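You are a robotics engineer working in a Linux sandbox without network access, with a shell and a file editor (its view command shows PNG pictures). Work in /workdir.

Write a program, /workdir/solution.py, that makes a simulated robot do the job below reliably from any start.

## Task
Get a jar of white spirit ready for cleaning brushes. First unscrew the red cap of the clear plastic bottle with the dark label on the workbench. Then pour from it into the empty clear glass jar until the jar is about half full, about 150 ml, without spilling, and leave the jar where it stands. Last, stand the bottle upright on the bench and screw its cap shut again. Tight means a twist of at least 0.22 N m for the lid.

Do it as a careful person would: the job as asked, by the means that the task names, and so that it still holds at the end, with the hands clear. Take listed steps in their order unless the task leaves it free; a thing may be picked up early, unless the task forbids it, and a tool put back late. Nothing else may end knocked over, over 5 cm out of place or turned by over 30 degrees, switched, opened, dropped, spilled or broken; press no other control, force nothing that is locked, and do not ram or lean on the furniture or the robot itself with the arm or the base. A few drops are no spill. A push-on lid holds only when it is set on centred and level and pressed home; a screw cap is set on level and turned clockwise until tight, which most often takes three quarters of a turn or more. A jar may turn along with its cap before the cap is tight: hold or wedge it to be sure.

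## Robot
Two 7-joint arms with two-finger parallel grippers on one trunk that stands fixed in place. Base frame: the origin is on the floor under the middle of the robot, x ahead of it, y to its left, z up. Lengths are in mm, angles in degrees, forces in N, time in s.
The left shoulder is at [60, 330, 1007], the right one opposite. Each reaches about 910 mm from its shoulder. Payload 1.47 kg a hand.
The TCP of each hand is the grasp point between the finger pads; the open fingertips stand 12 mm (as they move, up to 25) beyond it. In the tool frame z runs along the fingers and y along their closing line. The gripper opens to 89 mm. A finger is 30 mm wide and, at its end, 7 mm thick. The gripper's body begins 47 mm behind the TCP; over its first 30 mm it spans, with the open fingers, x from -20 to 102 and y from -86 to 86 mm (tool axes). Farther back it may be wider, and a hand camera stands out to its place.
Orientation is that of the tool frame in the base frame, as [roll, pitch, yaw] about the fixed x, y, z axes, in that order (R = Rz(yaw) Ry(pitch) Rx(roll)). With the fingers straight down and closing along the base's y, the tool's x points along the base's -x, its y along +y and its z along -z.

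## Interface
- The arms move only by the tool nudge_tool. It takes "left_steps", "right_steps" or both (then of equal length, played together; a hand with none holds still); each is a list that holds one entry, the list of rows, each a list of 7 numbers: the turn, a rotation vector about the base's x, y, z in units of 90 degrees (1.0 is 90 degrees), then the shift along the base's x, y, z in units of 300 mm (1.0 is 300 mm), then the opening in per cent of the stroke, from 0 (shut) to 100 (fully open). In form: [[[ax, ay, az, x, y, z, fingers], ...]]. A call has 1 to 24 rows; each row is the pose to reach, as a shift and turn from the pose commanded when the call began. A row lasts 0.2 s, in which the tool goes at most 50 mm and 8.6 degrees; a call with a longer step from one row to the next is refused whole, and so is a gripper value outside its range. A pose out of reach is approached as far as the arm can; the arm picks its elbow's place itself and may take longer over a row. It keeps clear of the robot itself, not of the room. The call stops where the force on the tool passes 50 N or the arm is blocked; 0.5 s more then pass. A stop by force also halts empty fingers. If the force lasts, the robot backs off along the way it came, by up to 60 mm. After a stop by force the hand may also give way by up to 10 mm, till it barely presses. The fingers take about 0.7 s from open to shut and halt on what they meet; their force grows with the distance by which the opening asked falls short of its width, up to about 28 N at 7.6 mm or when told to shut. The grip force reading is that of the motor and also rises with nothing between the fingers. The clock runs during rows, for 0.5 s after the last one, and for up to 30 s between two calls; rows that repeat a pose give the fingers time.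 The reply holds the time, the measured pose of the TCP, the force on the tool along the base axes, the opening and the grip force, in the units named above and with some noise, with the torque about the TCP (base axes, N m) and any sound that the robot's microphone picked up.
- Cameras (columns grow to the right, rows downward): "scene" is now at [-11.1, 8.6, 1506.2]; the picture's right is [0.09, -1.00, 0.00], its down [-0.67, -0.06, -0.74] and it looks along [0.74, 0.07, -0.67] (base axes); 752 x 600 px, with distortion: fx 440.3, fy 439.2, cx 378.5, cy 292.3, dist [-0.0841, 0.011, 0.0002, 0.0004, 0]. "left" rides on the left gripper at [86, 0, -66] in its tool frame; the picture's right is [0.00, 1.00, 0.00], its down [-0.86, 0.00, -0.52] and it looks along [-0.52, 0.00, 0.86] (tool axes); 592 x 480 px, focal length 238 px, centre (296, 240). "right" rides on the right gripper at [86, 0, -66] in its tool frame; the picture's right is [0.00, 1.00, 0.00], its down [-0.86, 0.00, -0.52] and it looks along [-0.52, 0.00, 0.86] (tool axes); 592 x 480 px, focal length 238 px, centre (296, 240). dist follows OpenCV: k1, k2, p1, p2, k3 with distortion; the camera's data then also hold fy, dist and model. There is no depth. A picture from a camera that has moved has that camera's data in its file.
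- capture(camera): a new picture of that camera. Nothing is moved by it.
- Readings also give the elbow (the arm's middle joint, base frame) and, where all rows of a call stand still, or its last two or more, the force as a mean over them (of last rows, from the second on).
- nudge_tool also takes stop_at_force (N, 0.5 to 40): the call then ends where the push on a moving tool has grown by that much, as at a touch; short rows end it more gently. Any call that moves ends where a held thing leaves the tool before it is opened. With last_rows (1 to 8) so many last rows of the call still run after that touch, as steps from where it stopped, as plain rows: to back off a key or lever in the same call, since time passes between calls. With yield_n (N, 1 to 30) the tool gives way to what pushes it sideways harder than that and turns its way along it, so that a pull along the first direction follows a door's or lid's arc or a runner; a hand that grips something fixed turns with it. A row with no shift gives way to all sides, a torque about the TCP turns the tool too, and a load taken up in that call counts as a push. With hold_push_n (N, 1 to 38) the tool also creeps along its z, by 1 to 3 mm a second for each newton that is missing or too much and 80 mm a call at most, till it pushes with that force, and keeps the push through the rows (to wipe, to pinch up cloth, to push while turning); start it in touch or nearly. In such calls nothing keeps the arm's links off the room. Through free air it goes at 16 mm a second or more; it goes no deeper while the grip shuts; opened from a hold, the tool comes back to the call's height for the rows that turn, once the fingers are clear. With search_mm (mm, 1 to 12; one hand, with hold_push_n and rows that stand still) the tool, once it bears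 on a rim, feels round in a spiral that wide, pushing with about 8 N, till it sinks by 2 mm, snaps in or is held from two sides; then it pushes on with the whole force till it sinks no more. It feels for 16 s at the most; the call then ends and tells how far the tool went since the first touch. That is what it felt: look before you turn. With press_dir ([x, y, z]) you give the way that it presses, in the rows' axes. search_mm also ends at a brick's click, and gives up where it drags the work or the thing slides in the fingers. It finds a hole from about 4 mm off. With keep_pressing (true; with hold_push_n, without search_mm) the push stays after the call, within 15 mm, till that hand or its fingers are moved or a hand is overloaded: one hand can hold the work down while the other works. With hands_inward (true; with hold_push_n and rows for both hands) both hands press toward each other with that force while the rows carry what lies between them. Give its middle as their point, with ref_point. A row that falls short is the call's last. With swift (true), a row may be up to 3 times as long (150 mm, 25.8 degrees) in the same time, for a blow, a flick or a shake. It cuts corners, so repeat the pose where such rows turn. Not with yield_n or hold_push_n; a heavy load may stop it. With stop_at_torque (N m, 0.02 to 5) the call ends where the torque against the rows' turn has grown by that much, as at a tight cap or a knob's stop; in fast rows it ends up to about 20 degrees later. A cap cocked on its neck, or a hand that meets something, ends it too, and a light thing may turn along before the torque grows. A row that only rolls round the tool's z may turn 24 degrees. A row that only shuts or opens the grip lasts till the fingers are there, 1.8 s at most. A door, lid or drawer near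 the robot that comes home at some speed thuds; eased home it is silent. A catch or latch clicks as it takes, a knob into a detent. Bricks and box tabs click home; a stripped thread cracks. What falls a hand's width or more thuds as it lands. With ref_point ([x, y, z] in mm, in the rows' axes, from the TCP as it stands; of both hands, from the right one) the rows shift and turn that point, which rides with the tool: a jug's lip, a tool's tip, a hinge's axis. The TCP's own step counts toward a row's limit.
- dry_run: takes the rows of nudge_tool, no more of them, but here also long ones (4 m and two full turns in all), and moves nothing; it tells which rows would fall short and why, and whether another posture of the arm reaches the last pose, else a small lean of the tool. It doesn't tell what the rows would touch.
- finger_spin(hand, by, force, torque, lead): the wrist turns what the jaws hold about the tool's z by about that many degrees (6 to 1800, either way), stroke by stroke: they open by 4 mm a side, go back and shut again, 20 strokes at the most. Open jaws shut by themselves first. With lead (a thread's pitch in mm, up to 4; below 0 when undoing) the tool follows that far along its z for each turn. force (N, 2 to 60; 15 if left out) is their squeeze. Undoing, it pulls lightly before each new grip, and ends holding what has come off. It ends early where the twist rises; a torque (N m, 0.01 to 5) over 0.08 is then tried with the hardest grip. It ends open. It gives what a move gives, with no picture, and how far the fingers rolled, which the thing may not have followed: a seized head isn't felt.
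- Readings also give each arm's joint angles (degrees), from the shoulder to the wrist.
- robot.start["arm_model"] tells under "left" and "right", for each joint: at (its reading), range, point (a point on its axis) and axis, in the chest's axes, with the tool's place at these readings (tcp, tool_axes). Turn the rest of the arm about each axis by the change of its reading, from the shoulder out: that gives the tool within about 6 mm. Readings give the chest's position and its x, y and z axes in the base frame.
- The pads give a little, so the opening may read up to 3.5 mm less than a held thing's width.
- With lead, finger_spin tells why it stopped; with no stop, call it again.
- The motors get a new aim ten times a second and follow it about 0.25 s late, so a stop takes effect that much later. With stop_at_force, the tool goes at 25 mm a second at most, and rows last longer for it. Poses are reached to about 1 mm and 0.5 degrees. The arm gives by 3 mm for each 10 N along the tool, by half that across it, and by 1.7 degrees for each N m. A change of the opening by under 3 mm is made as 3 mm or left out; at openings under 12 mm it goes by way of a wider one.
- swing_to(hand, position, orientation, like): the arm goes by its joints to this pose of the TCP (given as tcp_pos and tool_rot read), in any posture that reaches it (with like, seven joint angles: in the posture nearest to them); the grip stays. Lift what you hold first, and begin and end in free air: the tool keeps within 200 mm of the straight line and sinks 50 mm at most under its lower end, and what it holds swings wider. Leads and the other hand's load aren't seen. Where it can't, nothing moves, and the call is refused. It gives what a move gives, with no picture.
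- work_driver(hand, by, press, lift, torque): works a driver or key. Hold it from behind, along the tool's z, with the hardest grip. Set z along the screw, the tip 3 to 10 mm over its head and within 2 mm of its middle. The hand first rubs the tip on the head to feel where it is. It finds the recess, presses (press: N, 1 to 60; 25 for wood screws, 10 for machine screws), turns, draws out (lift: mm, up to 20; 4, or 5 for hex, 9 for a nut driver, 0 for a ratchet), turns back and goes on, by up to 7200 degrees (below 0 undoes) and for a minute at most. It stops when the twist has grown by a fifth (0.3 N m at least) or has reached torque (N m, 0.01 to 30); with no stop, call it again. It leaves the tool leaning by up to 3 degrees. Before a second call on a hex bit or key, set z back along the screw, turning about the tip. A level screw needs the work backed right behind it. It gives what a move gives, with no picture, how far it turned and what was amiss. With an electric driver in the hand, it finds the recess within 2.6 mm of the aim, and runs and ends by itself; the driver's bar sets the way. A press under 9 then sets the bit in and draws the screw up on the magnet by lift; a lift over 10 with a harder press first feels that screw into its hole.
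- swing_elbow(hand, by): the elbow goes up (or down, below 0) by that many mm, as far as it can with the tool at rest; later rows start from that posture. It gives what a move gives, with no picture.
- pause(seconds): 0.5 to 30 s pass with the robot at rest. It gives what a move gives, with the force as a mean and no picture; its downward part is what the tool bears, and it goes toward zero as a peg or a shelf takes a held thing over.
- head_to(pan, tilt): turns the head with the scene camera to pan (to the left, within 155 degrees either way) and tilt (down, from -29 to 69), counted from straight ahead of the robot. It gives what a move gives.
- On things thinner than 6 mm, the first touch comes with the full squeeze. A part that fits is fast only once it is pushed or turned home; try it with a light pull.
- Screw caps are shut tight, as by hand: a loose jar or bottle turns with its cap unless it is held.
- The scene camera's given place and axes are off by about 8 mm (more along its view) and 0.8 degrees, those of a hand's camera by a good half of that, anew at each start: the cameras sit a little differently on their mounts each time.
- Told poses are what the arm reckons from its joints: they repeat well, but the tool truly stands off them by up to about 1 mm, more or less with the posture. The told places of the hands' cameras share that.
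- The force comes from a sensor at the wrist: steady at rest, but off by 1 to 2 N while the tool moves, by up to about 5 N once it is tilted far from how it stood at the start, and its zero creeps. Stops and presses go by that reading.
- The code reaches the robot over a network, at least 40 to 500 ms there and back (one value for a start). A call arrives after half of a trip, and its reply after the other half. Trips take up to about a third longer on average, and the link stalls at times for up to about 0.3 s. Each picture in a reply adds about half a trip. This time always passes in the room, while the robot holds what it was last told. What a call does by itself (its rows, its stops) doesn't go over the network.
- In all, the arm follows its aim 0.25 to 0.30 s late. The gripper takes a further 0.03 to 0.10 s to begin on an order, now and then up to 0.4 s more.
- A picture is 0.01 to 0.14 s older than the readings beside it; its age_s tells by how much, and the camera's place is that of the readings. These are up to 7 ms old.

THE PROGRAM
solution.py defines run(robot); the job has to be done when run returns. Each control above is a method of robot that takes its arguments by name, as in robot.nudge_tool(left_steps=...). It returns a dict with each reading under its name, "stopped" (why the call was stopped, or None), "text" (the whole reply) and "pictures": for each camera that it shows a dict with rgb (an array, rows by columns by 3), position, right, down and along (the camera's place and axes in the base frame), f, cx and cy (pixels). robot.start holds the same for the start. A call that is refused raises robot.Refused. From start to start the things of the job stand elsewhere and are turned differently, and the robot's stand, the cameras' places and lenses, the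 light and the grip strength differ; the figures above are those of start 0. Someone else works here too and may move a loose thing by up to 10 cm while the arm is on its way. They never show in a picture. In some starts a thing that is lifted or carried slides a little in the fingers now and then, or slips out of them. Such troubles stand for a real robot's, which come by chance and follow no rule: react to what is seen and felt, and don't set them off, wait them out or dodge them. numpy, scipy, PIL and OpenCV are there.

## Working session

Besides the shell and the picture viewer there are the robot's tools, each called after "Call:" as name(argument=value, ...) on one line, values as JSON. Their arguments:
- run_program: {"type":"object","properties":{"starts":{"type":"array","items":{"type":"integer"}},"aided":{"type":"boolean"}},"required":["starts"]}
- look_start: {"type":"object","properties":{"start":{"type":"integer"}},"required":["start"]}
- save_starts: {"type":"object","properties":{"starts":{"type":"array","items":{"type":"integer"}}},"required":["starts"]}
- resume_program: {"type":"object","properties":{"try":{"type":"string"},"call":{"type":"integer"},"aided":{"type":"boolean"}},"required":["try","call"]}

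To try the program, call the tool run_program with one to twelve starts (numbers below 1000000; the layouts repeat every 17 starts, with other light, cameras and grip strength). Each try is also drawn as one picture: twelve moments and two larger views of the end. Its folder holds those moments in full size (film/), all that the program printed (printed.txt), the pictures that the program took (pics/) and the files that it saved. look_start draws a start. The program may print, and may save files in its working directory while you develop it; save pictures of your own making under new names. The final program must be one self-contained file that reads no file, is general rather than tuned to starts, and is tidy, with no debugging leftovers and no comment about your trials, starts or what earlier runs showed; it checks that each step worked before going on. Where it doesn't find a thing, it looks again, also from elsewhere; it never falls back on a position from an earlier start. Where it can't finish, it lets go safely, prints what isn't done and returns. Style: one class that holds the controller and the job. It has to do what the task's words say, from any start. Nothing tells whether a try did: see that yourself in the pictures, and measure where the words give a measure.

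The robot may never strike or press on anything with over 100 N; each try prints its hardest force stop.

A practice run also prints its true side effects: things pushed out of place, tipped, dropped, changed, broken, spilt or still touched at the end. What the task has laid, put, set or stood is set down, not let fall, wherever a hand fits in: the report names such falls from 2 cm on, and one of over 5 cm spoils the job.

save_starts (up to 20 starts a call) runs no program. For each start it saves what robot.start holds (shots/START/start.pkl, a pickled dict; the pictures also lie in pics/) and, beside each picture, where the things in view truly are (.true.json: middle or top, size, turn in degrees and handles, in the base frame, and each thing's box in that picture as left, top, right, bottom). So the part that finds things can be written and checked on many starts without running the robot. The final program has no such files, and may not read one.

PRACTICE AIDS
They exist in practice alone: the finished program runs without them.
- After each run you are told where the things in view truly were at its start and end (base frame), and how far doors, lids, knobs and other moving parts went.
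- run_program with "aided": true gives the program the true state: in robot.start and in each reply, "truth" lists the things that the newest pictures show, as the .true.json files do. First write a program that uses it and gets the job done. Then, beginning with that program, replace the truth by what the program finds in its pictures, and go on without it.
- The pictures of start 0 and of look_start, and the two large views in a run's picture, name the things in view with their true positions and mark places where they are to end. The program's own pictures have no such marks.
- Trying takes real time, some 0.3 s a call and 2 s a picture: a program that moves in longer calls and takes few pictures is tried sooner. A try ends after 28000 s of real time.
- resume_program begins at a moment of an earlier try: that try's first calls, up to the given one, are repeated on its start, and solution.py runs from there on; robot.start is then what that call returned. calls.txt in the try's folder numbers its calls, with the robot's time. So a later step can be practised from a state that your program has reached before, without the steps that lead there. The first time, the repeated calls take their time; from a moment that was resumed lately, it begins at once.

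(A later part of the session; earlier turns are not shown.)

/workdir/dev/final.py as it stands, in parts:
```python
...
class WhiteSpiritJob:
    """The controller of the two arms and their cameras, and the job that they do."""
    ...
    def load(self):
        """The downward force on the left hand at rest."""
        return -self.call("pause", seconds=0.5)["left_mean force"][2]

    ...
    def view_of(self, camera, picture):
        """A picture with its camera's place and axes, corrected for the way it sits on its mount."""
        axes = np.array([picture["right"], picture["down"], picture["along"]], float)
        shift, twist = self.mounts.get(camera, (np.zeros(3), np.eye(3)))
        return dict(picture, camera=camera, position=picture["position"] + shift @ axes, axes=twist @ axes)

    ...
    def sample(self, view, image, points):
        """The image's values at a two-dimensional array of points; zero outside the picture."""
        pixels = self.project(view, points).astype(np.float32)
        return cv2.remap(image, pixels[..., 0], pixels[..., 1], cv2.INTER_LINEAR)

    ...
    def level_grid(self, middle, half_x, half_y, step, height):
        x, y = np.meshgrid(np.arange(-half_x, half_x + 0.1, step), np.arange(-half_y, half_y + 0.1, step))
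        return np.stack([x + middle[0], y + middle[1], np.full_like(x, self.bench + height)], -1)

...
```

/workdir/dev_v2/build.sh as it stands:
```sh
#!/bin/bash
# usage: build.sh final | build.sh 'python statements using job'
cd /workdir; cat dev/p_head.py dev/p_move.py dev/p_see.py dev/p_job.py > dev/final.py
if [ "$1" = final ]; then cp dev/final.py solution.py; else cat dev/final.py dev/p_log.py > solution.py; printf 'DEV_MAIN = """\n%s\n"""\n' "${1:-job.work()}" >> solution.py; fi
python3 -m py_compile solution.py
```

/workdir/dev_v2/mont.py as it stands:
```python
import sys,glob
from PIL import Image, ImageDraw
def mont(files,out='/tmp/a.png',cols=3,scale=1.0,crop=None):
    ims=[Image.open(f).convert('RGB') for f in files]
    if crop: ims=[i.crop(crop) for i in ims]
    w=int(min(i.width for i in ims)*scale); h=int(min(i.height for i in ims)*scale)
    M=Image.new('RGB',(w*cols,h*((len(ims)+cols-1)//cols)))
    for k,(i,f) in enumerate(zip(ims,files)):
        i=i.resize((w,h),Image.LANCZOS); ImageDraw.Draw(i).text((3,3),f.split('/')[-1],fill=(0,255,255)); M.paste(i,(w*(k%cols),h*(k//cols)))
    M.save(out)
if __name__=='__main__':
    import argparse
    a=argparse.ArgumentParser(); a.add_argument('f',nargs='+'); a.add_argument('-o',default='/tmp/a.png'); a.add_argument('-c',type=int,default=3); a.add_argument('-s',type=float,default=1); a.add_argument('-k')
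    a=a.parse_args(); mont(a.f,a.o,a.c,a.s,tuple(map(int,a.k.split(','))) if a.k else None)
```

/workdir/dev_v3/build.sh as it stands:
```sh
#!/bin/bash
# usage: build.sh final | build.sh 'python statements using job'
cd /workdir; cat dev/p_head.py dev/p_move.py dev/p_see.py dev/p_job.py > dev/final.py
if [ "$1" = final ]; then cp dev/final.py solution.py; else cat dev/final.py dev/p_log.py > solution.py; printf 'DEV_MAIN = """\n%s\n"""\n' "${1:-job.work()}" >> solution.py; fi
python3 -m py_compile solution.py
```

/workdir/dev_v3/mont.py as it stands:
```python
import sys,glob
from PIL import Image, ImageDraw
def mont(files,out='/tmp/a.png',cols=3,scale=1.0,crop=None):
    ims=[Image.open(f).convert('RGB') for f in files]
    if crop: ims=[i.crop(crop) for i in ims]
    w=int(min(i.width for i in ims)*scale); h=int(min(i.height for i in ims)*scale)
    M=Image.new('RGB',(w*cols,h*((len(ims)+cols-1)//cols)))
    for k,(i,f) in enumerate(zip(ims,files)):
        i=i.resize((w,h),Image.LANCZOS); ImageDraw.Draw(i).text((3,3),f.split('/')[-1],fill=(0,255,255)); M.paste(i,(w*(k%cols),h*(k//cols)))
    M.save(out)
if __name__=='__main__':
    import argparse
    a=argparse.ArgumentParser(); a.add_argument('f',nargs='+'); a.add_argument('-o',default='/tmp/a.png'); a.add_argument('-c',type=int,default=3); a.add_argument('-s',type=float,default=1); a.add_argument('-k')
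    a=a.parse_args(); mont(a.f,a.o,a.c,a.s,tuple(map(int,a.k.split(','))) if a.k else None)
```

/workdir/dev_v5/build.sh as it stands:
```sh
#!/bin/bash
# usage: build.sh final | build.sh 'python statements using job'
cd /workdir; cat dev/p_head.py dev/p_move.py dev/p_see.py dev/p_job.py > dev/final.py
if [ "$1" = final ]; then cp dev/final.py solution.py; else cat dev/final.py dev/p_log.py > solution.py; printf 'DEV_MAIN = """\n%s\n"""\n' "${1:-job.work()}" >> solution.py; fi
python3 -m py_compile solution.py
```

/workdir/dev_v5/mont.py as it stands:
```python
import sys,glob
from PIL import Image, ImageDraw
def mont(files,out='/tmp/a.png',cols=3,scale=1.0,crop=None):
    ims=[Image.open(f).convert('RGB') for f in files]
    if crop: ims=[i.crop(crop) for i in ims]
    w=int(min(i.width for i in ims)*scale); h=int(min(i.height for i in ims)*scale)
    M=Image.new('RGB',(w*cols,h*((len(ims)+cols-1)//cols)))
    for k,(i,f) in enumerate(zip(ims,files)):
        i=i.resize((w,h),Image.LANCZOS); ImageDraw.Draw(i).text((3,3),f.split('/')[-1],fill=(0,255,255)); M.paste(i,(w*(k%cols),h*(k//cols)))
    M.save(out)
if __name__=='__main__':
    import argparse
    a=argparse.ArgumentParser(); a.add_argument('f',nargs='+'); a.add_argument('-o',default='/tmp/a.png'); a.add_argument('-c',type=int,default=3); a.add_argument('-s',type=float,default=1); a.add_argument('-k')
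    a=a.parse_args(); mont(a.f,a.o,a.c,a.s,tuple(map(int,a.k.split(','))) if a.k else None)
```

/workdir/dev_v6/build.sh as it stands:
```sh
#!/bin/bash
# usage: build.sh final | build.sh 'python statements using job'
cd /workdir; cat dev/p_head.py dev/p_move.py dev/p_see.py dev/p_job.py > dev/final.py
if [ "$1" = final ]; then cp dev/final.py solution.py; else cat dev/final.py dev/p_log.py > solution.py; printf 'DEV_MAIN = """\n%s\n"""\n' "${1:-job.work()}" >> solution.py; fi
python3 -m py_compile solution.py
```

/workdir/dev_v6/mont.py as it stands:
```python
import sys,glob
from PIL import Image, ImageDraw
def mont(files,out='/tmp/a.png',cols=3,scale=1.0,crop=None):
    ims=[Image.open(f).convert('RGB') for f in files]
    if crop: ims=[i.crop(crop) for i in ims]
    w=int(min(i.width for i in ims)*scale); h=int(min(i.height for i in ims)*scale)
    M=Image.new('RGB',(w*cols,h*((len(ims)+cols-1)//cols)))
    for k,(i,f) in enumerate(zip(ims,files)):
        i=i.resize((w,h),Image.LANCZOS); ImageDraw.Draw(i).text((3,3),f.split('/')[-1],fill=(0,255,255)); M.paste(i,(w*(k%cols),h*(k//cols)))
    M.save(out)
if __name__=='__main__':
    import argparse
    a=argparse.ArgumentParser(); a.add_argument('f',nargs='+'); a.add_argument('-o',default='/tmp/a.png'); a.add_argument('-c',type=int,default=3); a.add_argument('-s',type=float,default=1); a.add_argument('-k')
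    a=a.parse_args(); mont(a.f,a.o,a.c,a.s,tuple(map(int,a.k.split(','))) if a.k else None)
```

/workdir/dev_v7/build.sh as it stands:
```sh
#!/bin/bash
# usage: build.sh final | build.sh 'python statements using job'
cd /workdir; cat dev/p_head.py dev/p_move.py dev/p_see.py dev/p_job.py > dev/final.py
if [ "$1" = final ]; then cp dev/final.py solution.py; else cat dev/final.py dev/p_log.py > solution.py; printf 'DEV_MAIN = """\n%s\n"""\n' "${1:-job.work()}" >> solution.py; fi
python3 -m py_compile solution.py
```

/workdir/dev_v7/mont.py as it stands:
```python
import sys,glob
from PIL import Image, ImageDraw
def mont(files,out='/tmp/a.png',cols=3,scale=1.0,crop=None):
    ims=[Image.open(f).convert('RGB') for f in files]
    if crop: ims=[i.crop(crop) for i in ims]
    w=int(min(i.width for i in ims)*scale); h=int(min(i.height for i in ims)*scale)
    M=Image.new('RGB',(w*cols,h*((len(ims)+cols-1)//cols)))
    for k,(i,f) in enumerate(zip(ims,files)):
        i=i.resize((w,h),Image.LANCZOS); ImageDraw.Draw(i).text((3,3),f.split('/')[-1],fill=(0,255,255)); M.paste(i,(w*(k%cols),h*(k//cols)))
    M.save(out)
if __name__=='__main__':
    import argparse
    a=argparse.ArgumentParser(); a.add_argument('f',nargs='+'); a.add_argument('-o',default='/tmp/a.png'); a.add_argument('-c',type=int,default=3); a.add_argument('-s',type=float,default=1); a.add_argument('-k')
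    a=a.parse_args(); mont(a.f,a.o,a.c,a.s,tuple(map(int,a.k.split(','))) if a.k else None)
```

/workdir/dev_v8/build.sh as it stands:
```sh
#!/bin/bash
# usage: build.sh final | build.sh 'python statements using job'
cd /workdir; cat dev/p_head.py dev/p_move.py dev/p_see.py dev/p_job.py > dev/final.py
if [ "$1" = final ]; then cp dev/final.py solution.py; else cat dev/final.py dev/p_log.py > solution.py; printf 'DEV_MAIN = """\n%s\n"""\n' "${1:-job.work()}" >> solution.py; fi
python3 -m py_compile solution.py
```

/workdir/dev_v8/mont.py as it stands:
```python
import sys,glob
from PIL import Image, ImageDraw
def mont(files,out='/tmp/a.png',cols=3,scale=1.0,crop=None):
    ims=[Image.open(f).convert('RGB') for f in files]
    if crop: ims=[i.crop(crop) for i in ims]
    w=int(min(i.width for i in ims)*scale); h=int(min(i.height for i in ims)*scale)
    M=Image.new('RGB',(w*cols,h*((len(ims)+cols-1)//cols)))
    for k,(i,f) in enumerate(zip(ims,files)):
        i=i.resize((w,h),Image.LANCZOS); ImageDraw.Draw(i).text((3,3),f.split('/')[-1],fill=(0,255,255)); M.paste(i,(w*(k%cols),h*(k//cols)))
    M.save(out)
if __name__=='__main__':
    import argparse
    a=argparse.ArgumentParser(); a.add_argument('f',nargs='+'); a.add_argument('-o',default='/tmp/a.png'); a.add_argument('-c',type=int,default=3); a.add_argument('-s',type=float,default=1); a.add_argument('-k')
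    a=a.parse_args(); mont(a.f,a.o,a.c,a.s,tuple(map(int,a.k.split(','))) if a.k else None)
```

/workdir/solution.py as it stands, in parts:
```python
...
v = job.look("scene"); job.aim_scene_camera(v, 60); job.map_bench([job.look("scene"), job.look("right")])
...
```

Call:
resume_program(try="012_start17", call=101, aided=true)

```text
start 17: the program ran to its end; ended at 473 s after 134 calls; force stops 0; side effects: none; picture: runs/036_start17/film.png
truly, at the start (base frame, mm): white spirit bottle middle [841.0, -271.0, 901.0], turned -157.0 degrees; brush jar middle [646.0, 0.0, 834.0], turned -163.0 degrees
truly, at the end (base frame, mm): white spirit bottle middle [643.0, -248.0, 901.0], turned -143.0 degrees; brush jar middle [646.0, 0.0, 834.0], turned -163.0 degrees; lid middle [643.0, -248.0, 1016.0], turned -67.0 degrees
081.5] F=[-0.4, 0.3, -0.1] w=72.7/54.4 q=[-9, 27, 26, 64, -11, 91, 6]
#128 [2s] t=460.1 capture right TRUE bottle=[643, -247, 902]/0 sh jar=[646, 0, 834]/0 lid=[643, -246, 1016]/0
    cap_height 1.2652660226439139
#129 [3s] t=461.7 nudge_tool right p=[645.0, -247.4, 1081.4] F=[-0.53, -0.04, -0.45] w=72.7/54.4 q=[-9, 27, 26, 64, -11, 91, 6]
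#130 [3s] t=462.9 nudge_tool right p=[644.8, -246.8, 1081.2] F=[-0.3, 0.4, -0.4] w=72.7/54.4 q=[-8, 27, 24, 64, -10, 91, 19]
#131 [7s] t=465.5 nudge_tool right p=[519.8, -280.2, 1189.9] F=[0.5, -2.1, -1.3] w=72.7/88.6 q=[-15, -30, 13, 124, 26, 50, -32]
#132 [3s] t=466.8 nudge_tool left p=[646.2, -248.8, 910.2] F=[1.26, 1.94, -1.89] w=88.9/88.6 q=[77, 91, -68, 72, 24, -38, 54]
#133 [3s] t=468.3 nudge_tool left p=[586.5, -203.8, 909.7] F=[1.2, 1.9, -2.1] w=88.9/88.6 q=[89, 84, -63, 97, 22, -50, 54]
#134 [8s] t=473.3 nudge_tool left p=[679.8, 401.9, 1190.4] F=[0.2, 2.4, -0.9] w=88.9/88.6 q=[54, 31, -87, 123, -33, -57, 55]
closed True
real end 00:04:18
```

```bash
cd /workdir && sed -n '/PREPARED/,$p' runs/036_start17/printed.txt | cut -c1-220 | grep -E "cap_|spot_|lower|STOP|TRUE|Trying|Not|slid"; cp -r dev dev_v9; dev/build.sh final; wc -l solution.py; awk 'length>120' solution.py; python3 -m pyflakes solution.py 2>&1 | head
```

```text
#57 [2s] t=269.0 capture right TRUE bottle=[660, -250, 902]/0 sh jar=[646, 0, 834]/0 lid=[681, -400, 791]/180
    cap_height None
#58 [3s] t=269.0 capture left TRUE bottle=[660, -250, 902]/0 sh jar=[646, 0, 834]/0 lid=[681, -400, 791]/180
#61 [2s] t=274.4 capture left TRUE bottle=[660, -250, 937]/1 sh jar=[646, 0, 834]/0 lid=[681, -400, 791]/180
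#63 [3s] t=280.3 capture left TRUE bottle=[659, -249, 1045]/2 sh jar=[646, 0, 834]/0 lid=[681, -400, 791]/180
#69 [2s] t=291.6 capture right TRUE bottle=[675, 399, 1177]/1 sh jar=[646, 0, 834]/0 lid=[681, -400, 791]/180
#70 [3s] t=291.6 capture scene TRUE bottle=[675, 399, 1177]/1 sh jar=[646, 0, 834]/0 lid=[681, -400, 791]/180
#72 [2s] t=295.6 capture right TRUE bottle=[675, 399, 1177]/1 sh jar=[646, 0, 834]/0 lid=[681, -400, 791]/180
#74 [2s] t=300.4 capture right TRUE bottle=[675, 399, 1177]/1 sh jar=[646, 0, 834]/0 lid=[681, -400, 791]/180
#79 [3s] t=310.4 capture scene TRUE bottle=[675, 399, 1177]/1 sh jar=[646, 0, 834]/0 lid=[663, -441, 1068]/180
#81 [3s] t=315.1 capture left TRUE bottle=[651, -249, 1045]/0 sh jar=[646, 0, 834]/0 lid=[663, -442, 1068]/180
#83 [14s] t=322.1 nudge_tool left p=[651.2, -251.6, 923.9] F=[1.2, 1.5, -0.5] w=72.7/34.6 q=[76, 90, -70, 72, 21, -37, 57] STOP: stopped in row 17 (left hand): the force on the tool changed by as much as was asked
#87 [2s] t=326.1 capture left TRUE bottle=[643, -246, 901]/0 sh jar=[646, 0, 834]/0 lid=[663, -441, 1068]/180
#89 [2s] t=327.8 capture left TRUE bottle=[643, -246, 901]/0 sh jar=[646, 0, 834]/0 lid=[663, -441, 1068]/180
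#92 [2s] t=331.3 capture left TRUE bottle=[643, -247, 902]/0 sh jar=[646, 0, 834]/0 lid=[663, -441, 1068]/180
#94 [2s] t=333.9 capture right TRUE bottle=[643, -247, 902]/0 sh jar=[646, 0, 834]/0 lid=[645, -248, 1068]/180
    spot_neck [ 644.9 -247.4  781. ]
    cap_shift [ 5.6  2.  -1.2]
#96 [7s] t=338.0 nudge_tool right p=[639.0, -248.7, 1047.5] F=[-0.7, 0.1, 0.3] w=72.7/34.6 q=[-24, 28, 45, 74, -20, 86, 12] STOP: stopped in row 9 (right hand): the force on the tool changed by as much as was asked
#97 [2s] t=338.0 capture right TRUE bottle=[643, -247, 902]/0 sh jar=[646, 0, 834]/0 lid=[643, -248, 1034]/180
    cap_shift [ 5.6  1.6 -1.2]
    cap_is_down False
#99 [3s] t=355.9 capture right TRUE bottle=[643, -247, 902]/0 sh jar=[646, 0, 834]/0 lid=[643, -248, 1034]/180
    cap_shift [ 5.4  1.5 -1.1]
    cap_is_down False
#101 [2s] t=373.3 capture right TRUE bottle=[644, -248, 902]/0 sh jar=[646, 0, 834]/0 lid=[649, -246, 1034]/180
    cap_shift [ 5.8  1.6 -0.8]
    cap_is_down False
    lower_cap False
#103 [7s] t=377.9 nudge_tool right p=[640.0, -250.8, 1047.3] F=[-0.6, 0.1, 0.6] w=72.7/34.6 q=[-21, 27, 41, 74, -17, 85, 10] STOP: stopped in row 10 (right hand): the force on the tool changed by as much as was asked
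#112 [2s] t=401.4 capture right TRUE bottle=[643, -247, 901]/0 sh jar=[646, 0, 834]/0 lid=[642, -252, 1070]/2
    spot_neck None
    cap_shift [-3.8 -4.6  7.3]
#114 [8s] t=406.0 nudge_tool right p=[648.4, -242.0, 1038.3] F=[-1.3, -4.8, 1.4] w=72.7/33.5 q=[-59, 44, 53, 111, 87, 75, -144] STOP: stopped in row 11 (right hand): the force on the tool changed by as much as was asked
#115 [2s] t=406.0 capture right TRUE bottle=[643, -247, 902]/0 sh jar=[646, 0, 834]/0 lid=[646, -246, 1034]/2
    cap_shift [-3.3 -5.4  7.2]
    cap_is_down False
#116 [32s] t=416.6 nudge_tool right p=[644.7, -240.7, 1023.1] F=[-1.82, -4.17, 7.5] w=72.7/33.5 q=[-58, 46, 52, 111, 86, 76, -146] STOP: stopped in row 3 (right hand): it sank and bears again, or is held from two sides {
#117 [2s] t=416.6 capture right TRUE bottle=[643, -247, 902]/1 sh jar=[646, 0, 834]/0 lid=[643, -245, 1019]/1
    cap_shift [-4.9 -7.8  8.9]
    cap_is_down True
    lower_cap True
#122 [2s] t=427.0 capture right TRUE bottle=[643, -247, 902]/0 sh jar=[646, 0, 834]/0 lid=[643, -246, 1019]/0
    cap_height 5.506521367193841
#124 [64s] t=455.9 finger_spin right p=[642.5, -246.1, 1030.0] F=[-0.4, 0.25, -0.3] w=72.7/51.5 q=[-9, 23, 23, 78, -9, 79, 36] STOP: the twist at the wrist rose to the torque asked for {'fingers rolled': 256.0, 'strokes'
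#128 [2s] t=460.1 capture right TRUE bottle=[643, -247, 902]/0 sh jar=[646, 0, 834]/0 lid=[643, -246, 1016]/0
    cap_height 1.2652660226439139
1202 solution.py
python3.13: No module named pyflakes
```

Call:
run_program(starts=[300,301,302,303,304,305,306,307,308,309,310,311])

```text
start 300: the program ran to its end; ended at 210 s after 135 calls; force stops 0; side effects: none; picture: runs/037_start300/film.png
truly, at the start (base frame, mm): white spirit bottle middle [614.0, -298.0, 901.0], turned -13.0 degrees; brush jar middle [709.0, 26.0, 834.0], turned 87.0 degrees; lid middle [614.0, -298.0, 1015.0], turned -13.0 degrees
truly, at the end (base frame, mm): white spirit bottle middle [610.0, -286.0, 901.0], turned -4.0 degrees; brush jar middle [709.0, 26.0, 834.0], turned 87.0 degrees; lid middle [610.0, -286.0, 1016.0], turned 57.0 degrees
The bottle has slid in the fingers; taking it afresh.
The job is done. The jar holds about 168 ml.

start 301: the program ran to its end; ended at 250 s after 163 calls; force stops 0; side effects: none; picture: runs/037_start301/film.png
truly, at the start (base frame, mm): white spirit bottle middle [587.0, -164.0, 901.0], turned -155.0 degrees; brush jar middle [641.0, 259.0, 834.0], turned -128.0 degrees; lid middle [587.0, -164.0, 1015.0], turned -155.0 degrees
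truly, at the end (base frame, mm): white spirit bottle middle [577.0, -168.0, 901.0], turned -149.0 degrees; brush jar middle [641.0, 259.0, 834.0], turned -128.0 degrees; lid middle [577.0, -168.0, 1016.0], turned -84.0 degrees
The bottle has slid in the fingers; taking it afresh.
The bottle has slid in the fingers; taking it afresh.
The bottle has slid in the fingers; taking it afresh.
The bottle has slid in the fingers; taking it afresh.
The job is done. The jar holds about 152 ml.

start 302: the program ran to its end; ended at 271 s after 128 calls; force stops 0; side effects: none; picture: runs/037_start302/film.png
truly, at the start (base frame, mm): white spirit bottle middle [689.0, -144.0, 901.0], turned 162.0 degrees; brush jar middle [746.0, 174.0, 834.0], turned 162.0 degrees; lid middle [689.0, -144.0, 1015.0], turned 162.0 degrees
truly, at the end (base frame, mm): white spirit bottle middle [622.0, -150.0, 901.0], turned 159.0 degrees; brush jar middle [746.0, 174.0, 834.0], turned 162.0 degrees; lid middle [622.0, -150.0, 1016.0], turned -125.0 degrees
The job is done. The jar holds about 150 ml.

start 303: the program ran to its end; ended at 235 s after 124 calls; force stops 0; side effects: none; picture: runs/037_start303/film.png
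truly, at the start (base frame, mm): white spirit bottle middle [596.0, -332.0, 901.0], turned -94.0 degrees; brush jar middle [726.0, 216.0, 834.0], turned 141.0 degrees; lid middle [596.0, -332.0, 1015.0], turned -94.0 degrees
truly, at the end (base frame, mm): white spirit bottle middle [565.0, -289.0, 901.0], turned -96.0 degrees; brush jar middle [726.0, 216.0, 834.0], turned 141.0 degrees; lid middle [565.0, -289.0, 1016.0], turned -28.0 degrees
The job is done. The jar holds about 145 ml.

start 304: the program ran to its end; ended at 258 s after 128 calls; force stops 0; side effects: none; picture: runs/037_start304/film.png
truly, at the start (base frame, mm): white spirit bottle middle [680.0, -238.0, 901.0], turned 158.0 degrees; brush jar middle [552.0, -50.0, 834.0], turned -59.0 degrees; lid middle [680.0, -238.0, 1015.0], turned 158.0 degrees
truly, at the end (base frame, mm): white spirit bottle middle [592.0, -294.0, 901.0], turned 157.0 degrees; brush jar middle [552.0, -50.0, 834.0], turned -59.0 degrees; lid middle [592.0, -294.0, 1016.0], turned -131.0 degrees
The job is done. The jar holds about 147 ml.

start 305: the program ran to its end; ended at 233 s after 118 calls; force stops 0; side effects: none; picture: runs/037_start305/film.png
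truly, at the start (base frame, mm): white spirit bottle middle [655.0, -219.0, 901.0], turned -85.0 degrees; brush jar middle [621.0, -13.0, 834.0], turned 105.0 degrees; lid middle [655.0, -219.0, 1015.0], turned -85.0 degrees
truly, at the end (base frame, mm): white spirit bottle middle [653.0, -217.0, 901.0], turned -85.0 degrees; brush jar middle [621.0, -13.0, 834.0], turned 105.0 degrees; lid middle [653.0, -217.0, 1016.0], turned -12.0 degrees
The job is done. The jar holds about 150 ml.

start 306: the program ran to its end; ended at 240 s after 143 calls; force stops 0; side effects: none; picture: runs/037_start306/film.png
truly, at the start (base frame, mm): white spirit bottle middle [841.0, -271.0, 901.0], turned -157.0 degrees; brush jar middle [646.0, 0.0, 834.0], turned -163.0 degrees
truly, at the end (base frame, mm): white spirit bottle middle [643.0, -229.0, 901.0], turned -144.0 degrees; brush jar middle [646.0, 0.0, 834.0], turned -163.0 degrees; lid middle [643.0, -229.0, 1016.0], turned -71.0 degrees
The job is done. The jar holds about 155 ml.

start 307: the program ran to its end; ended at 259 s after 166 calls; force stops 0; side effects: none; picture: runs/037_start307/film.png
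truly, at the start (base frame, mm): white spirit bottle middle [780.0, -5.0, 901.0], turned 148.0 degrees; brush jar middle [725.0, 244.0, 834.0], turned -122.0 degrees
truly, at the end (base frame, mm): white spirit bottle middle [619.0, -121.0, 901.0], turned 155.0 degrees; brush jar middle [725.0, 244.0, 834.0], turned -122.0 degrees; lid middle [619.0, -121.0, 1016.0], turned -139.0 degrees
The bottle has slid in the fingers; taking it afresh.
The job is done. The jar holds about 167 ml.

start 308: the program ran to its end; ended at 210 s after 133 calls; force stops 0; side effects: none; picture: runs/037_start308/film.png
truly, at the start (base frame, mm): white spirit bottle middle [701.0, -103.0, 901.0], turned 5.0 degrees; brush jar middle [664.0, 284.0, 834.0], turned -130.0 degrees; lid middle [701.0, -103.0, 1015.0], turned 5.0 degrees
truly, at the end (base frame, mm): white spirit bottle middle [617.0, -117.0, 901.0], turned 6.0 degrees; brush jar middle [664.0, 284.0, 834.0], turned -130.0 degrees; lid middle [617.0, -117.0, 1016.0], turned 82.0 degrees
The job is done. The jar holds about 159 ml.

start 309: the program ran to its end; ended at 218 s after 133 calls; force stops 0; side effects: none; picture: runs/037_start309/film.png
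truly, at the start (base frame, mm): white spirit bottle middle [675.0, -343.0, 901.0], turned -13.0 degrees; brush jar middle [715.0, 193.0, 834.0], turned -97.0 degrees; lid middle [675.0, -343.0, 1015.0], turned -13.0 degrees
truly, at the end (base frame, mm): white spirit bottle middle [609.0, -277.0, 901.0], turned -4.0 degrees; brush jar middle [715.0, 193.0, 834.0], turned -97.0 degrees; lid middle [609.0, -277.0, 1016.0], turned 78.0 degrees
The job is done. The jar holds about 164 ml.

start 310: the program ran to its end; ended at 146 s after 79 calls; force stops 0; side effects: none; picture: runs/037_start310/film.png
truly, at the start (base frame, mm): white spirit bottle middle [817.0, 28.0, 901.0], turned 48.0 degrees; brush jar middle [658.0, 14.0, 834.0], turned 51.0 degrees
truly, at the end (base frame, mm): white spirit bottle middle [650.0, -228.0, 901.0], turned 33.0 degrees; brush jar middle [658.0, 14.0, 834.0], turned 51.0 degrees; lid middle [650.0, -228.0, 1015.0], turned 33.0 degrees
Looking again, as the right hand's move ended early: out of reach.
Looking again, as the right hand's move ended early: out of reach.
Looking again, as the right hand's move ended early: out of reach.
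Looking again, as the right hand's move ended early: out of reach.
Looking again, as the right hand's move ended early: out of reach.
Looking again, as the right hand's move ended early: out of reach.
Looking again, as the right hand's move ended early: out of reach.
Not done: taking the bottle, as the bottle could not be taken.
The job is not done. The jar holds about 0 ml.

start 311: the program ran to its end; ended at 213 s after 118 calls; force stops 0; side effects: none; picture: runs/037_start311/film.png
truly, at the start (base frame, mm): white spirit bottle middle [639.0, 54.0, 901.0], turned 22.0 degrees; brush jar middle [547.0, 304.0, 834.0], turned 7.0 degrees; lid middle [639.0, 54.0, 1015.0], turned 22.0 degrees
truly, at the end (base frame, mm): white spirit bottle middle [617.0, -117.0, 901.0], turned 6.0 degrees; brush jar middle [547.0, 304.0, 834.0], turned 7.0 degrees; lid middle [617.0, -117.0, 1016.0], turned 91.0 degrees
Trying again: pouring, as the jar holds about 190 ml.
Not done: pouring, as the jar holds about 190 ml.
The job is not done. The jar holds about 190 ml.
```

```bash
cd /workdir; cat runs/037_start310/calls.txt | head -50 | tr '\n' ';'; ls runs/037_start310 runs/037_start310/pics | head -80 | tr '\n' ' '; python3 dev/t_end.py 037
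```

```text
1 2.0 s nudge_tool;2 3.3 s nudge_tool;3 8.8 s swing_to;4 14.2 s swing_to;5 14.4 s capture;6 14.8 s capture;7 19.0 s nudge_tool;8 19.2 s capture;9 20.4 s nudge_tool;10 20.6 s capture;11 22.2 s nudge_tool;12 23.9 s nudge_tool;13 24.0 s capture;14 25.4 s nudge_tool;15 28.7 s nudge_tool;16 31.3 s nudge_tool;17 32.8 s nudge_tool;18 34.5 s nudge_tool;19 36.7 s nudge_tool;20 37.8 s nudge_tool;21 40.5 s nudge_tool;22 45.2 s nudge_tool;23 46.3 s nudge_tool;24 47.6 s nudge_tool;25 47.7 s capture;26 48.0 s capture;27 50.1 s nudge_tool;28 51.2 s nudge_tool;29 54.2 s nudge_tool;30 58.9 s nudge_tool;31 60.0 s nudge_tool;32 61.3 s nudge_tool;33 61.4 s capture;34 61.7 s capture;35 64.2 s nudge_tool;36 65.3 s nudge_tool;37 68.2 s nudge_tool;38 73.2 s nudge_tool;39 74.3 s nudge_tool;40 75.6 s nudge_tool;41 75.7 s capture;42 76.0 s capture;43 78.9 s nudge_tool;44 80.0 s nudge_tool;45 82.7 s nudge_tool;46 87.7 s nudge_tool;47 88.8 s nudge_tool;48 90.1 s nudge_tool;49 90.2 s capture;50 90.4 s capture;runs/037_start310: calls.txt film film.png pics printed.txt solution.py  runs/037_start310/pics: 000_left.json 000_left.png 000_right.json 000_right.png 000_scene.json 000_scene.png 007_right.json 007_right.png 008_scene.json 008_scene.png 010_right.json 010_right.png 013_right.json 013_right.png 016_scene.json 016_scene.png 031_right.json 031_right.png 032_scene.json 032_scene.png 041_right.json 041_right.png 042_scene.json 042_scene.png 051_right.json 051_right.png 052_scene.json 052_scene.png 061_right.json 061_right.png 062_scene.json 062_scene.png 071_right.json 071_right.png 072_scene.json 072_scene.png 081_right.json 081_right.png 082_scene.json 082_scene.png 091_right.json 091_right.png 092_scene.json 092_scene.png runs/037_start300 measured (own scene picture, last frame) [168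, 167] said ['168']
runs/037_start301 measured (own scene picture, last frame) [154, 153] said ['152']
runs/037_start302 measured (own scene picture, last frame) [150, 152] said ['150']
runs/037_start303 measured (own scene picture, last frame) [146, 146] said ['145']
runs/037_start304 measured (own scene picture, last frame) [146, 145] said ['147']
runs/037_start305 measured (own scene picture, last frame) [149, 153] said ['150']
runs/037_start306 measured (own scene picture, last frame) [154, 154] said ['155']
runs/037_start307 measured (own scene picture, last frame) [165, 168] said ['167']
runs/037_start308 measured (own scene picture, last frame) [160, 160] said ['159']
runs/037_start309 measured (own scene picture, last frame) [162, 166] said ['164']
runs/037_start310 measured (own scene picture, last frame) [None, None] said ['0']
runs/037_start311 measured (own scene picture, last frame) [186, 189] said ['190', '190', '190']
```

View /workdir/runs/037_start310/film.png

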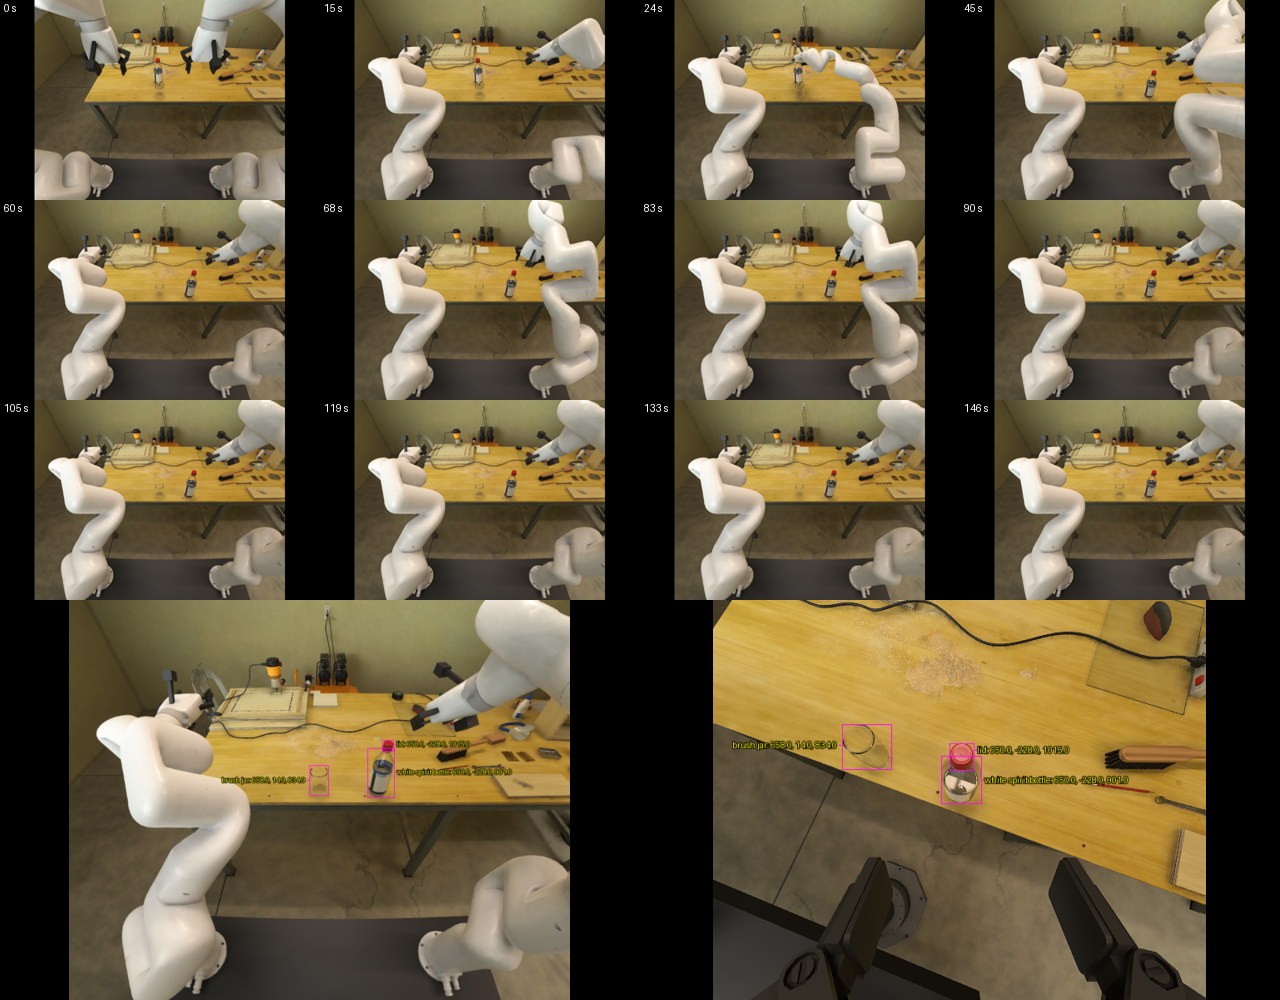

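View /workdir/runs/037_start311/film.png

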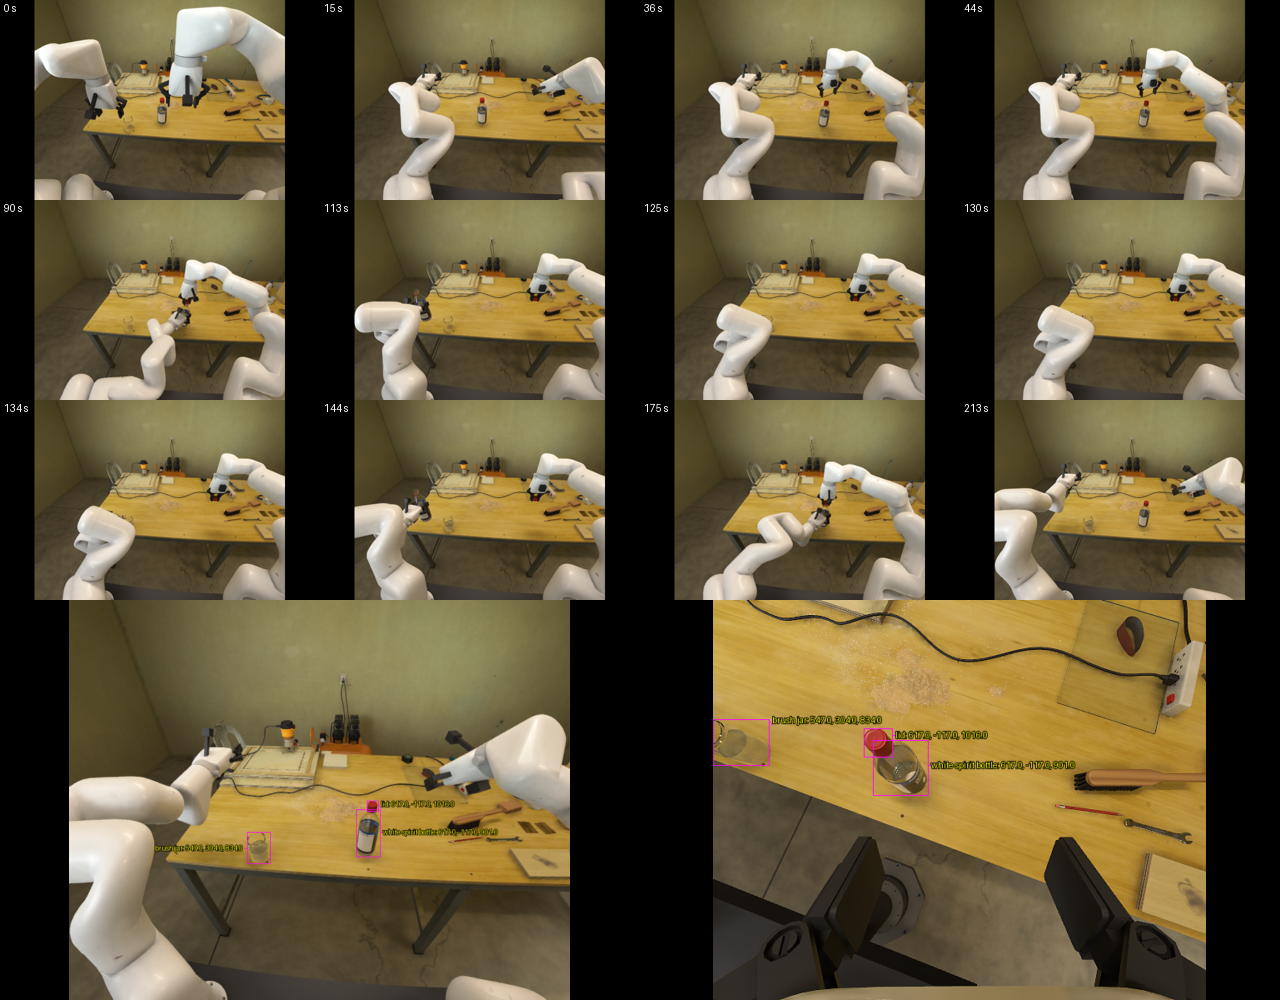

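```bash
cd /workdir && sed -n 44,90p runs/037_start311/calls.txt | tr '\n' ';'; echo; ls runs/037_start311/pics/*.png | xargs -n1 basename | tr '\n' ' '; cat runs/037_start311/pics/$(ls runs/037_start311/pics | grep right.json | tail -8 | head -1); ls dev
```

```text
44 99.0 s nudge_tool;45 101.1 s nudge_tool;46 101.3 s capture;47 106.8 s nudge_tool;48 107.0 s capture;49 108.4 s pause;50 108.6 s capture;51 109.0 s dry_run;52 112.7 s nudge_tool;53 112.9 s capture;54 113.3 s capture;55 116.1 s nudge_tool;56 116.3 s capture;57 116.7 s capture;58 120.6 s nudge_tool;59 120.8 s capture;60 121.3 s capture;61 122.5 s nudge_tool;62 123.7 s pause;63 124.7 s nudge_tool;64 124.9 s capture;65 125.9 s nudge_tool;66 126.1 s capture;67 127.2 s nudge_tool;68 127.4 s capture;69 128.4 s nudge_tool;70 128.6 s capture;71 129.6 s nudge_tool;72 129.8 s capture;73 130.9 s nudge_tool;74 131.1 s capture;75 132.2 s nudge_tool;76 132.5 s capture;77 133.5 s nudge_tool;78 133.7 s capture;79 134.8 s nudge_tool;80 135.0 s capture;81 136.4 s nudge_tool;82 138.2 s pause;83 142.3 s nudge_tool;84 143.5 s pause;85 143.7 s capture;86 144.1 s capture;87 148.2 s nudge_tool;88 148.4 s capture;89 150.5 s nudge_tool;90 154.4 s nudge_tool;
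000_left.png 000_right.png 000_scene.png 007_right.png 008_scene.png 010_right.png 013_right.png 016_scene.png 025_right.png 026_scene.png 028_right.png 031_scene.png 032_right.png 034_left.png 037_right.png 043_right.png 050_left.png 051_right.png 056_left.png 059_left.png 061_left.png 065_scene.png 066_left.png 068_scene.png 069_left.png 071_left.png 072_scene.png 076_scene.png 078_scene.png 080_scene.png 082_scene.png 084_scene.png 086_scene.png 088_scene.png 090_scene.png 092_scene.png 098_scene.png 099_scene.png 101_left.png 108_left.png 110_left.png 114_left.png 117_right.png 121_right.png 129_right.png {"position": [422.7, 130.7, 1194.3], "right": [0.7876, -0.6161, 0.0039], "down": [-0.5984, -0.7663, -0.2338], "along": [0.147, 0.1818, -0.9722], "f": 237.9, "cx": 296.0, "cy": 240.0, "age_s": 0.032}build.sh
cam.py
drop.txt
dump.txt
e1.py
e2.py
e3.py
ed.py
fake.txt
final.py
fing.py
flip.txt
jarview.py
k2.py
k3.py
kin.py
lib.py
lift1.txt
look5.txt
mock.py
mont.py
p_head.py
p_job.py
p_log.py
p_move.py
p_see.py
res17.py
res17.txt
res204.txt
t_aim.py
t_bias.py
t_bloat.py
t_cal.py
t_close.py
t_close2.py
t_end.py
t_face.py
t_flip.py
t_flow.py
t_level.py
t_level2.py
t_level3.py
t_level4.py
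t_level5.py
t_level6.py
t_level7.py
t_level8.py
t_level9.py
t_mask.py
t_prof.py
t_rc.py
t_red.py
t_reg.py
t_ring.py
t_ring2.py
t_see.py
t_slide.py
t_slide2.py
t_survey.py
t_wall.py
tail.txt
vol.py
weigh.txt
```

```bash
cd /workdir && python3 dev/mont.py runs/037_start311/pics/{065,068,072,076,092,099}_scene.png -c 3 -s 0.7
```

```text
(no output)
```

View /tmp/a.png

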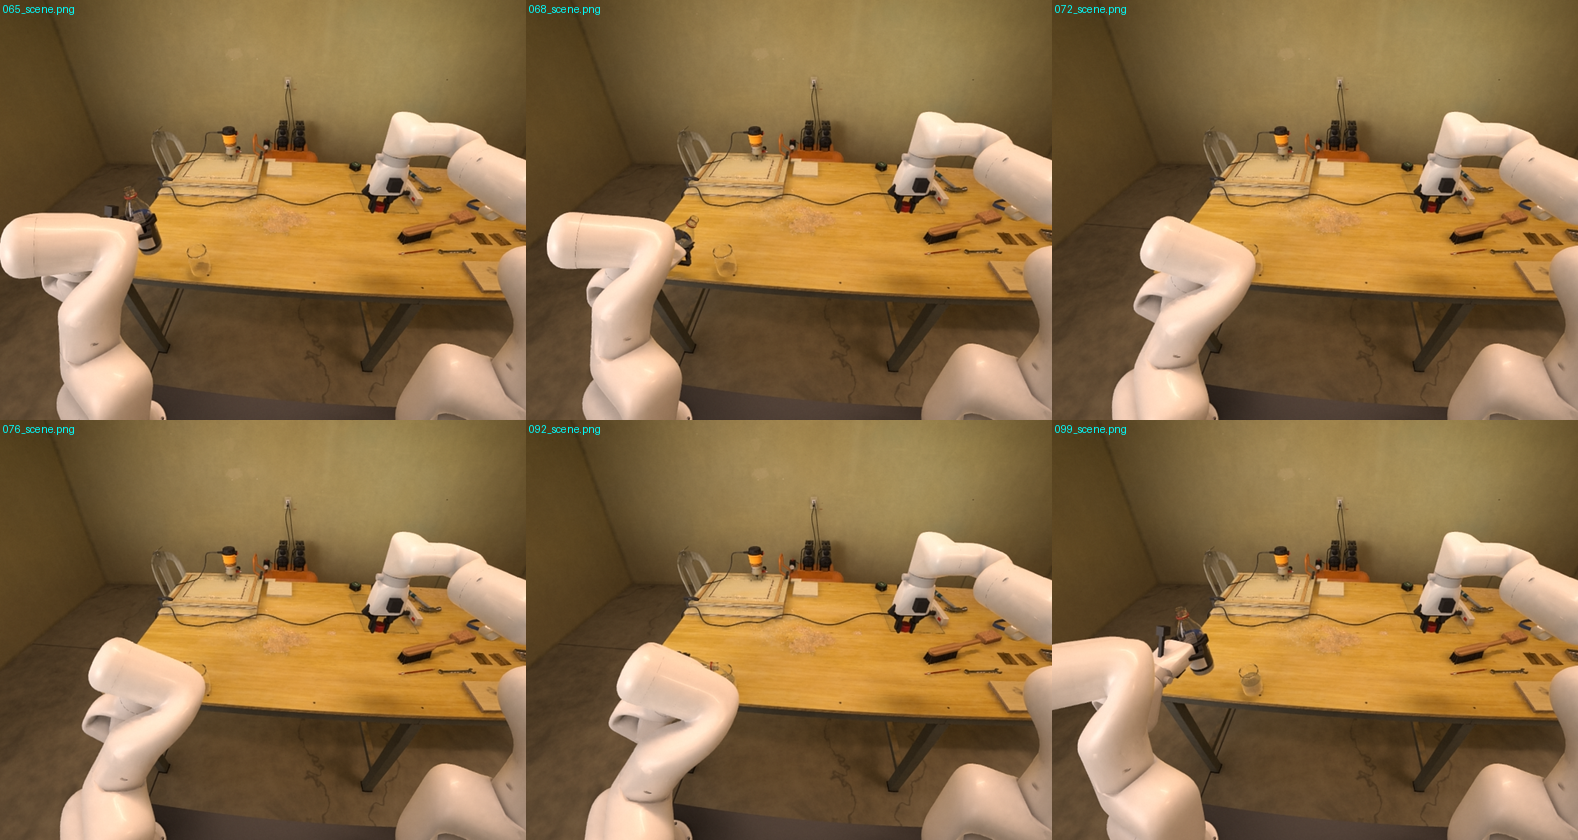

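```bash
cd /workdir && cat > dev/t_cast.py <<'EOF'
import sys,glob,json
exec(open('dev/final.py').read())
from PIL import Image
np.set_printoptions(precision=2,suppress=True,linewidth=200)
j=WhiteSpiritJob.__new__(WhiteSpiritJob); j.mounts={}; j.bench=780.
rows={}
for f in sorted(glob.glob('runs/*/pics/000_scene.png')+glob.glob('shots/*/pics/*scene.png')):
    n=int(f.split('/')[1].split('start')[-1])
    if n in rows: continue
    pic=json.load(open(f[:-3]+'json')); pic['rgb']=np.array(Image.open(f).convert('RGB')); v=j.view_of('scene',pic)
    g=j.level_grid((720,0),120,330,5.,0); c=j.sample(v,v['rgb'].astype(np.float32),g).reshape(-1,3)+1
    br=c[:,2]/c[:,0]; wood=c[(br<np.percentile(br,30)+.08)&(c[:,0]>60)]; w=np.median(wood,0)
    im=v['rgb'].reshape(-1,3).astype(float)+1; bright=im[(im[:,2]>np.percentile(im[:,2],93))]; a=np.median(bright,0)
    rows[n]=(w[0],w[1]/w[0],w[2]/w[0],a[0],a[1]/a[0],a[2]/a[0])
A=np.array(list(rows.values())); print(len(A),'wood R, g/r, b/r; arm R, g/r, b/r'); print(np.percentile(A,[0,2,10,50,90,98,100],axis=0))
for n in sorted(rows,key=lambda n:rows[n][5])[:8]+sorted(rows,key=lambda n:-rows[n][2])[:5]: print(n,np.array(rows[n]))
EOF
python3 dev/t_cast.py; cat dev/t_wall.py | head -40
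```

```text
115 wood R, g/r, b/r; arm R, g/r, b/r
[[138.06   0.71   0.29 156.     0.89   0.81]
 [169.37   0.77   0.33 168.36   0.93   0.82]
 [184.01   0.78   0.34 185.4    0.94   0.86]
 [205.29   0.8    0.36 219.     0.97   0.92]
 [222.18   0.82   0.37 242.     1.01   1.  ]
 [238.7    0.83   0.38 255.     1.04   1.04]
 [253.14   0.86   0.43 256.     1.06   1.06]]
109 [186.58   0.8    0.35 197.     0.92   0.81]
7 [186.41   0.8    0.35 189.     0.93   0.81]
10 [223.34   0.74   0.32 250.     0.89   0.82]
311 [220.03   0.71   0.29 254.     0.9    0.83]
5 [195.66   0.81   0.34 211.     0.95   0.83]
113 [213.12   0.79   0.33 234.     0.95   0.84]
28 [207.47   0.78   0.34 220.     0.93   0.85]
300 [194.53   0.79   0.34 230.     0.93   0.85]
14 [220.4    0.82   0.43 211.     0.99   1.06]
212 [165.46   0.86   0.4  185.     1.04   1.04]
137 [179.91   0.83   0.38 183.     0.99   0.96]
125 [220.9    0.83   0.38 212.     1.     0.95]
24 [184.77   0.84   0.38 185.     1.06   1.05]
import sys,re; sys.path.insert(0,'dev')
from t_level import *
for st in map(int,sys.argv[2:]):
    run=f'runs/{sys.argv[1]}_start{st}'; s=setup(run); txt=open(run+'/printed.txt').read()
    J=np.array(eval(re.search(r'jar=(\[[^]]*\])',txt).group(1)),float); J[2]=780; s.bench=780; s.jar=J
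    n=len(re.findall('seen_amount',txt)); sc=sorted(glob.glob(run+'/pics/*scene.png'))
    v=s.view_of('scene',load(sc[-n-2])); foot,q=s.spot_jar(v,J,60); out=[]
    for f in sc[-n-2:]:
        view=s.view_of('scene',load(f)); rgb=view['rgb'].astype(np.float32)
        arc=(JAR_RADIUS+10)*heading(bearing(view["position"]-foot)+np.arange(-60,61,10))
        pts=foot+arc+np.arange(0,70,8)[:,None,None]*UP
        w=s.sample(view,(rgb[...,2]>0.7*rgb[...,0]).astype(np.float32),pts).mean()
        a=s.seen_amount(view,foot)
        out.append(f"{w:.2f}/{'-' if a is None else int(a)}/{s.spot_jar(view,foot,10)[1]:.2f}")
    print(st,round(float(q),2),' '.join(out))
```

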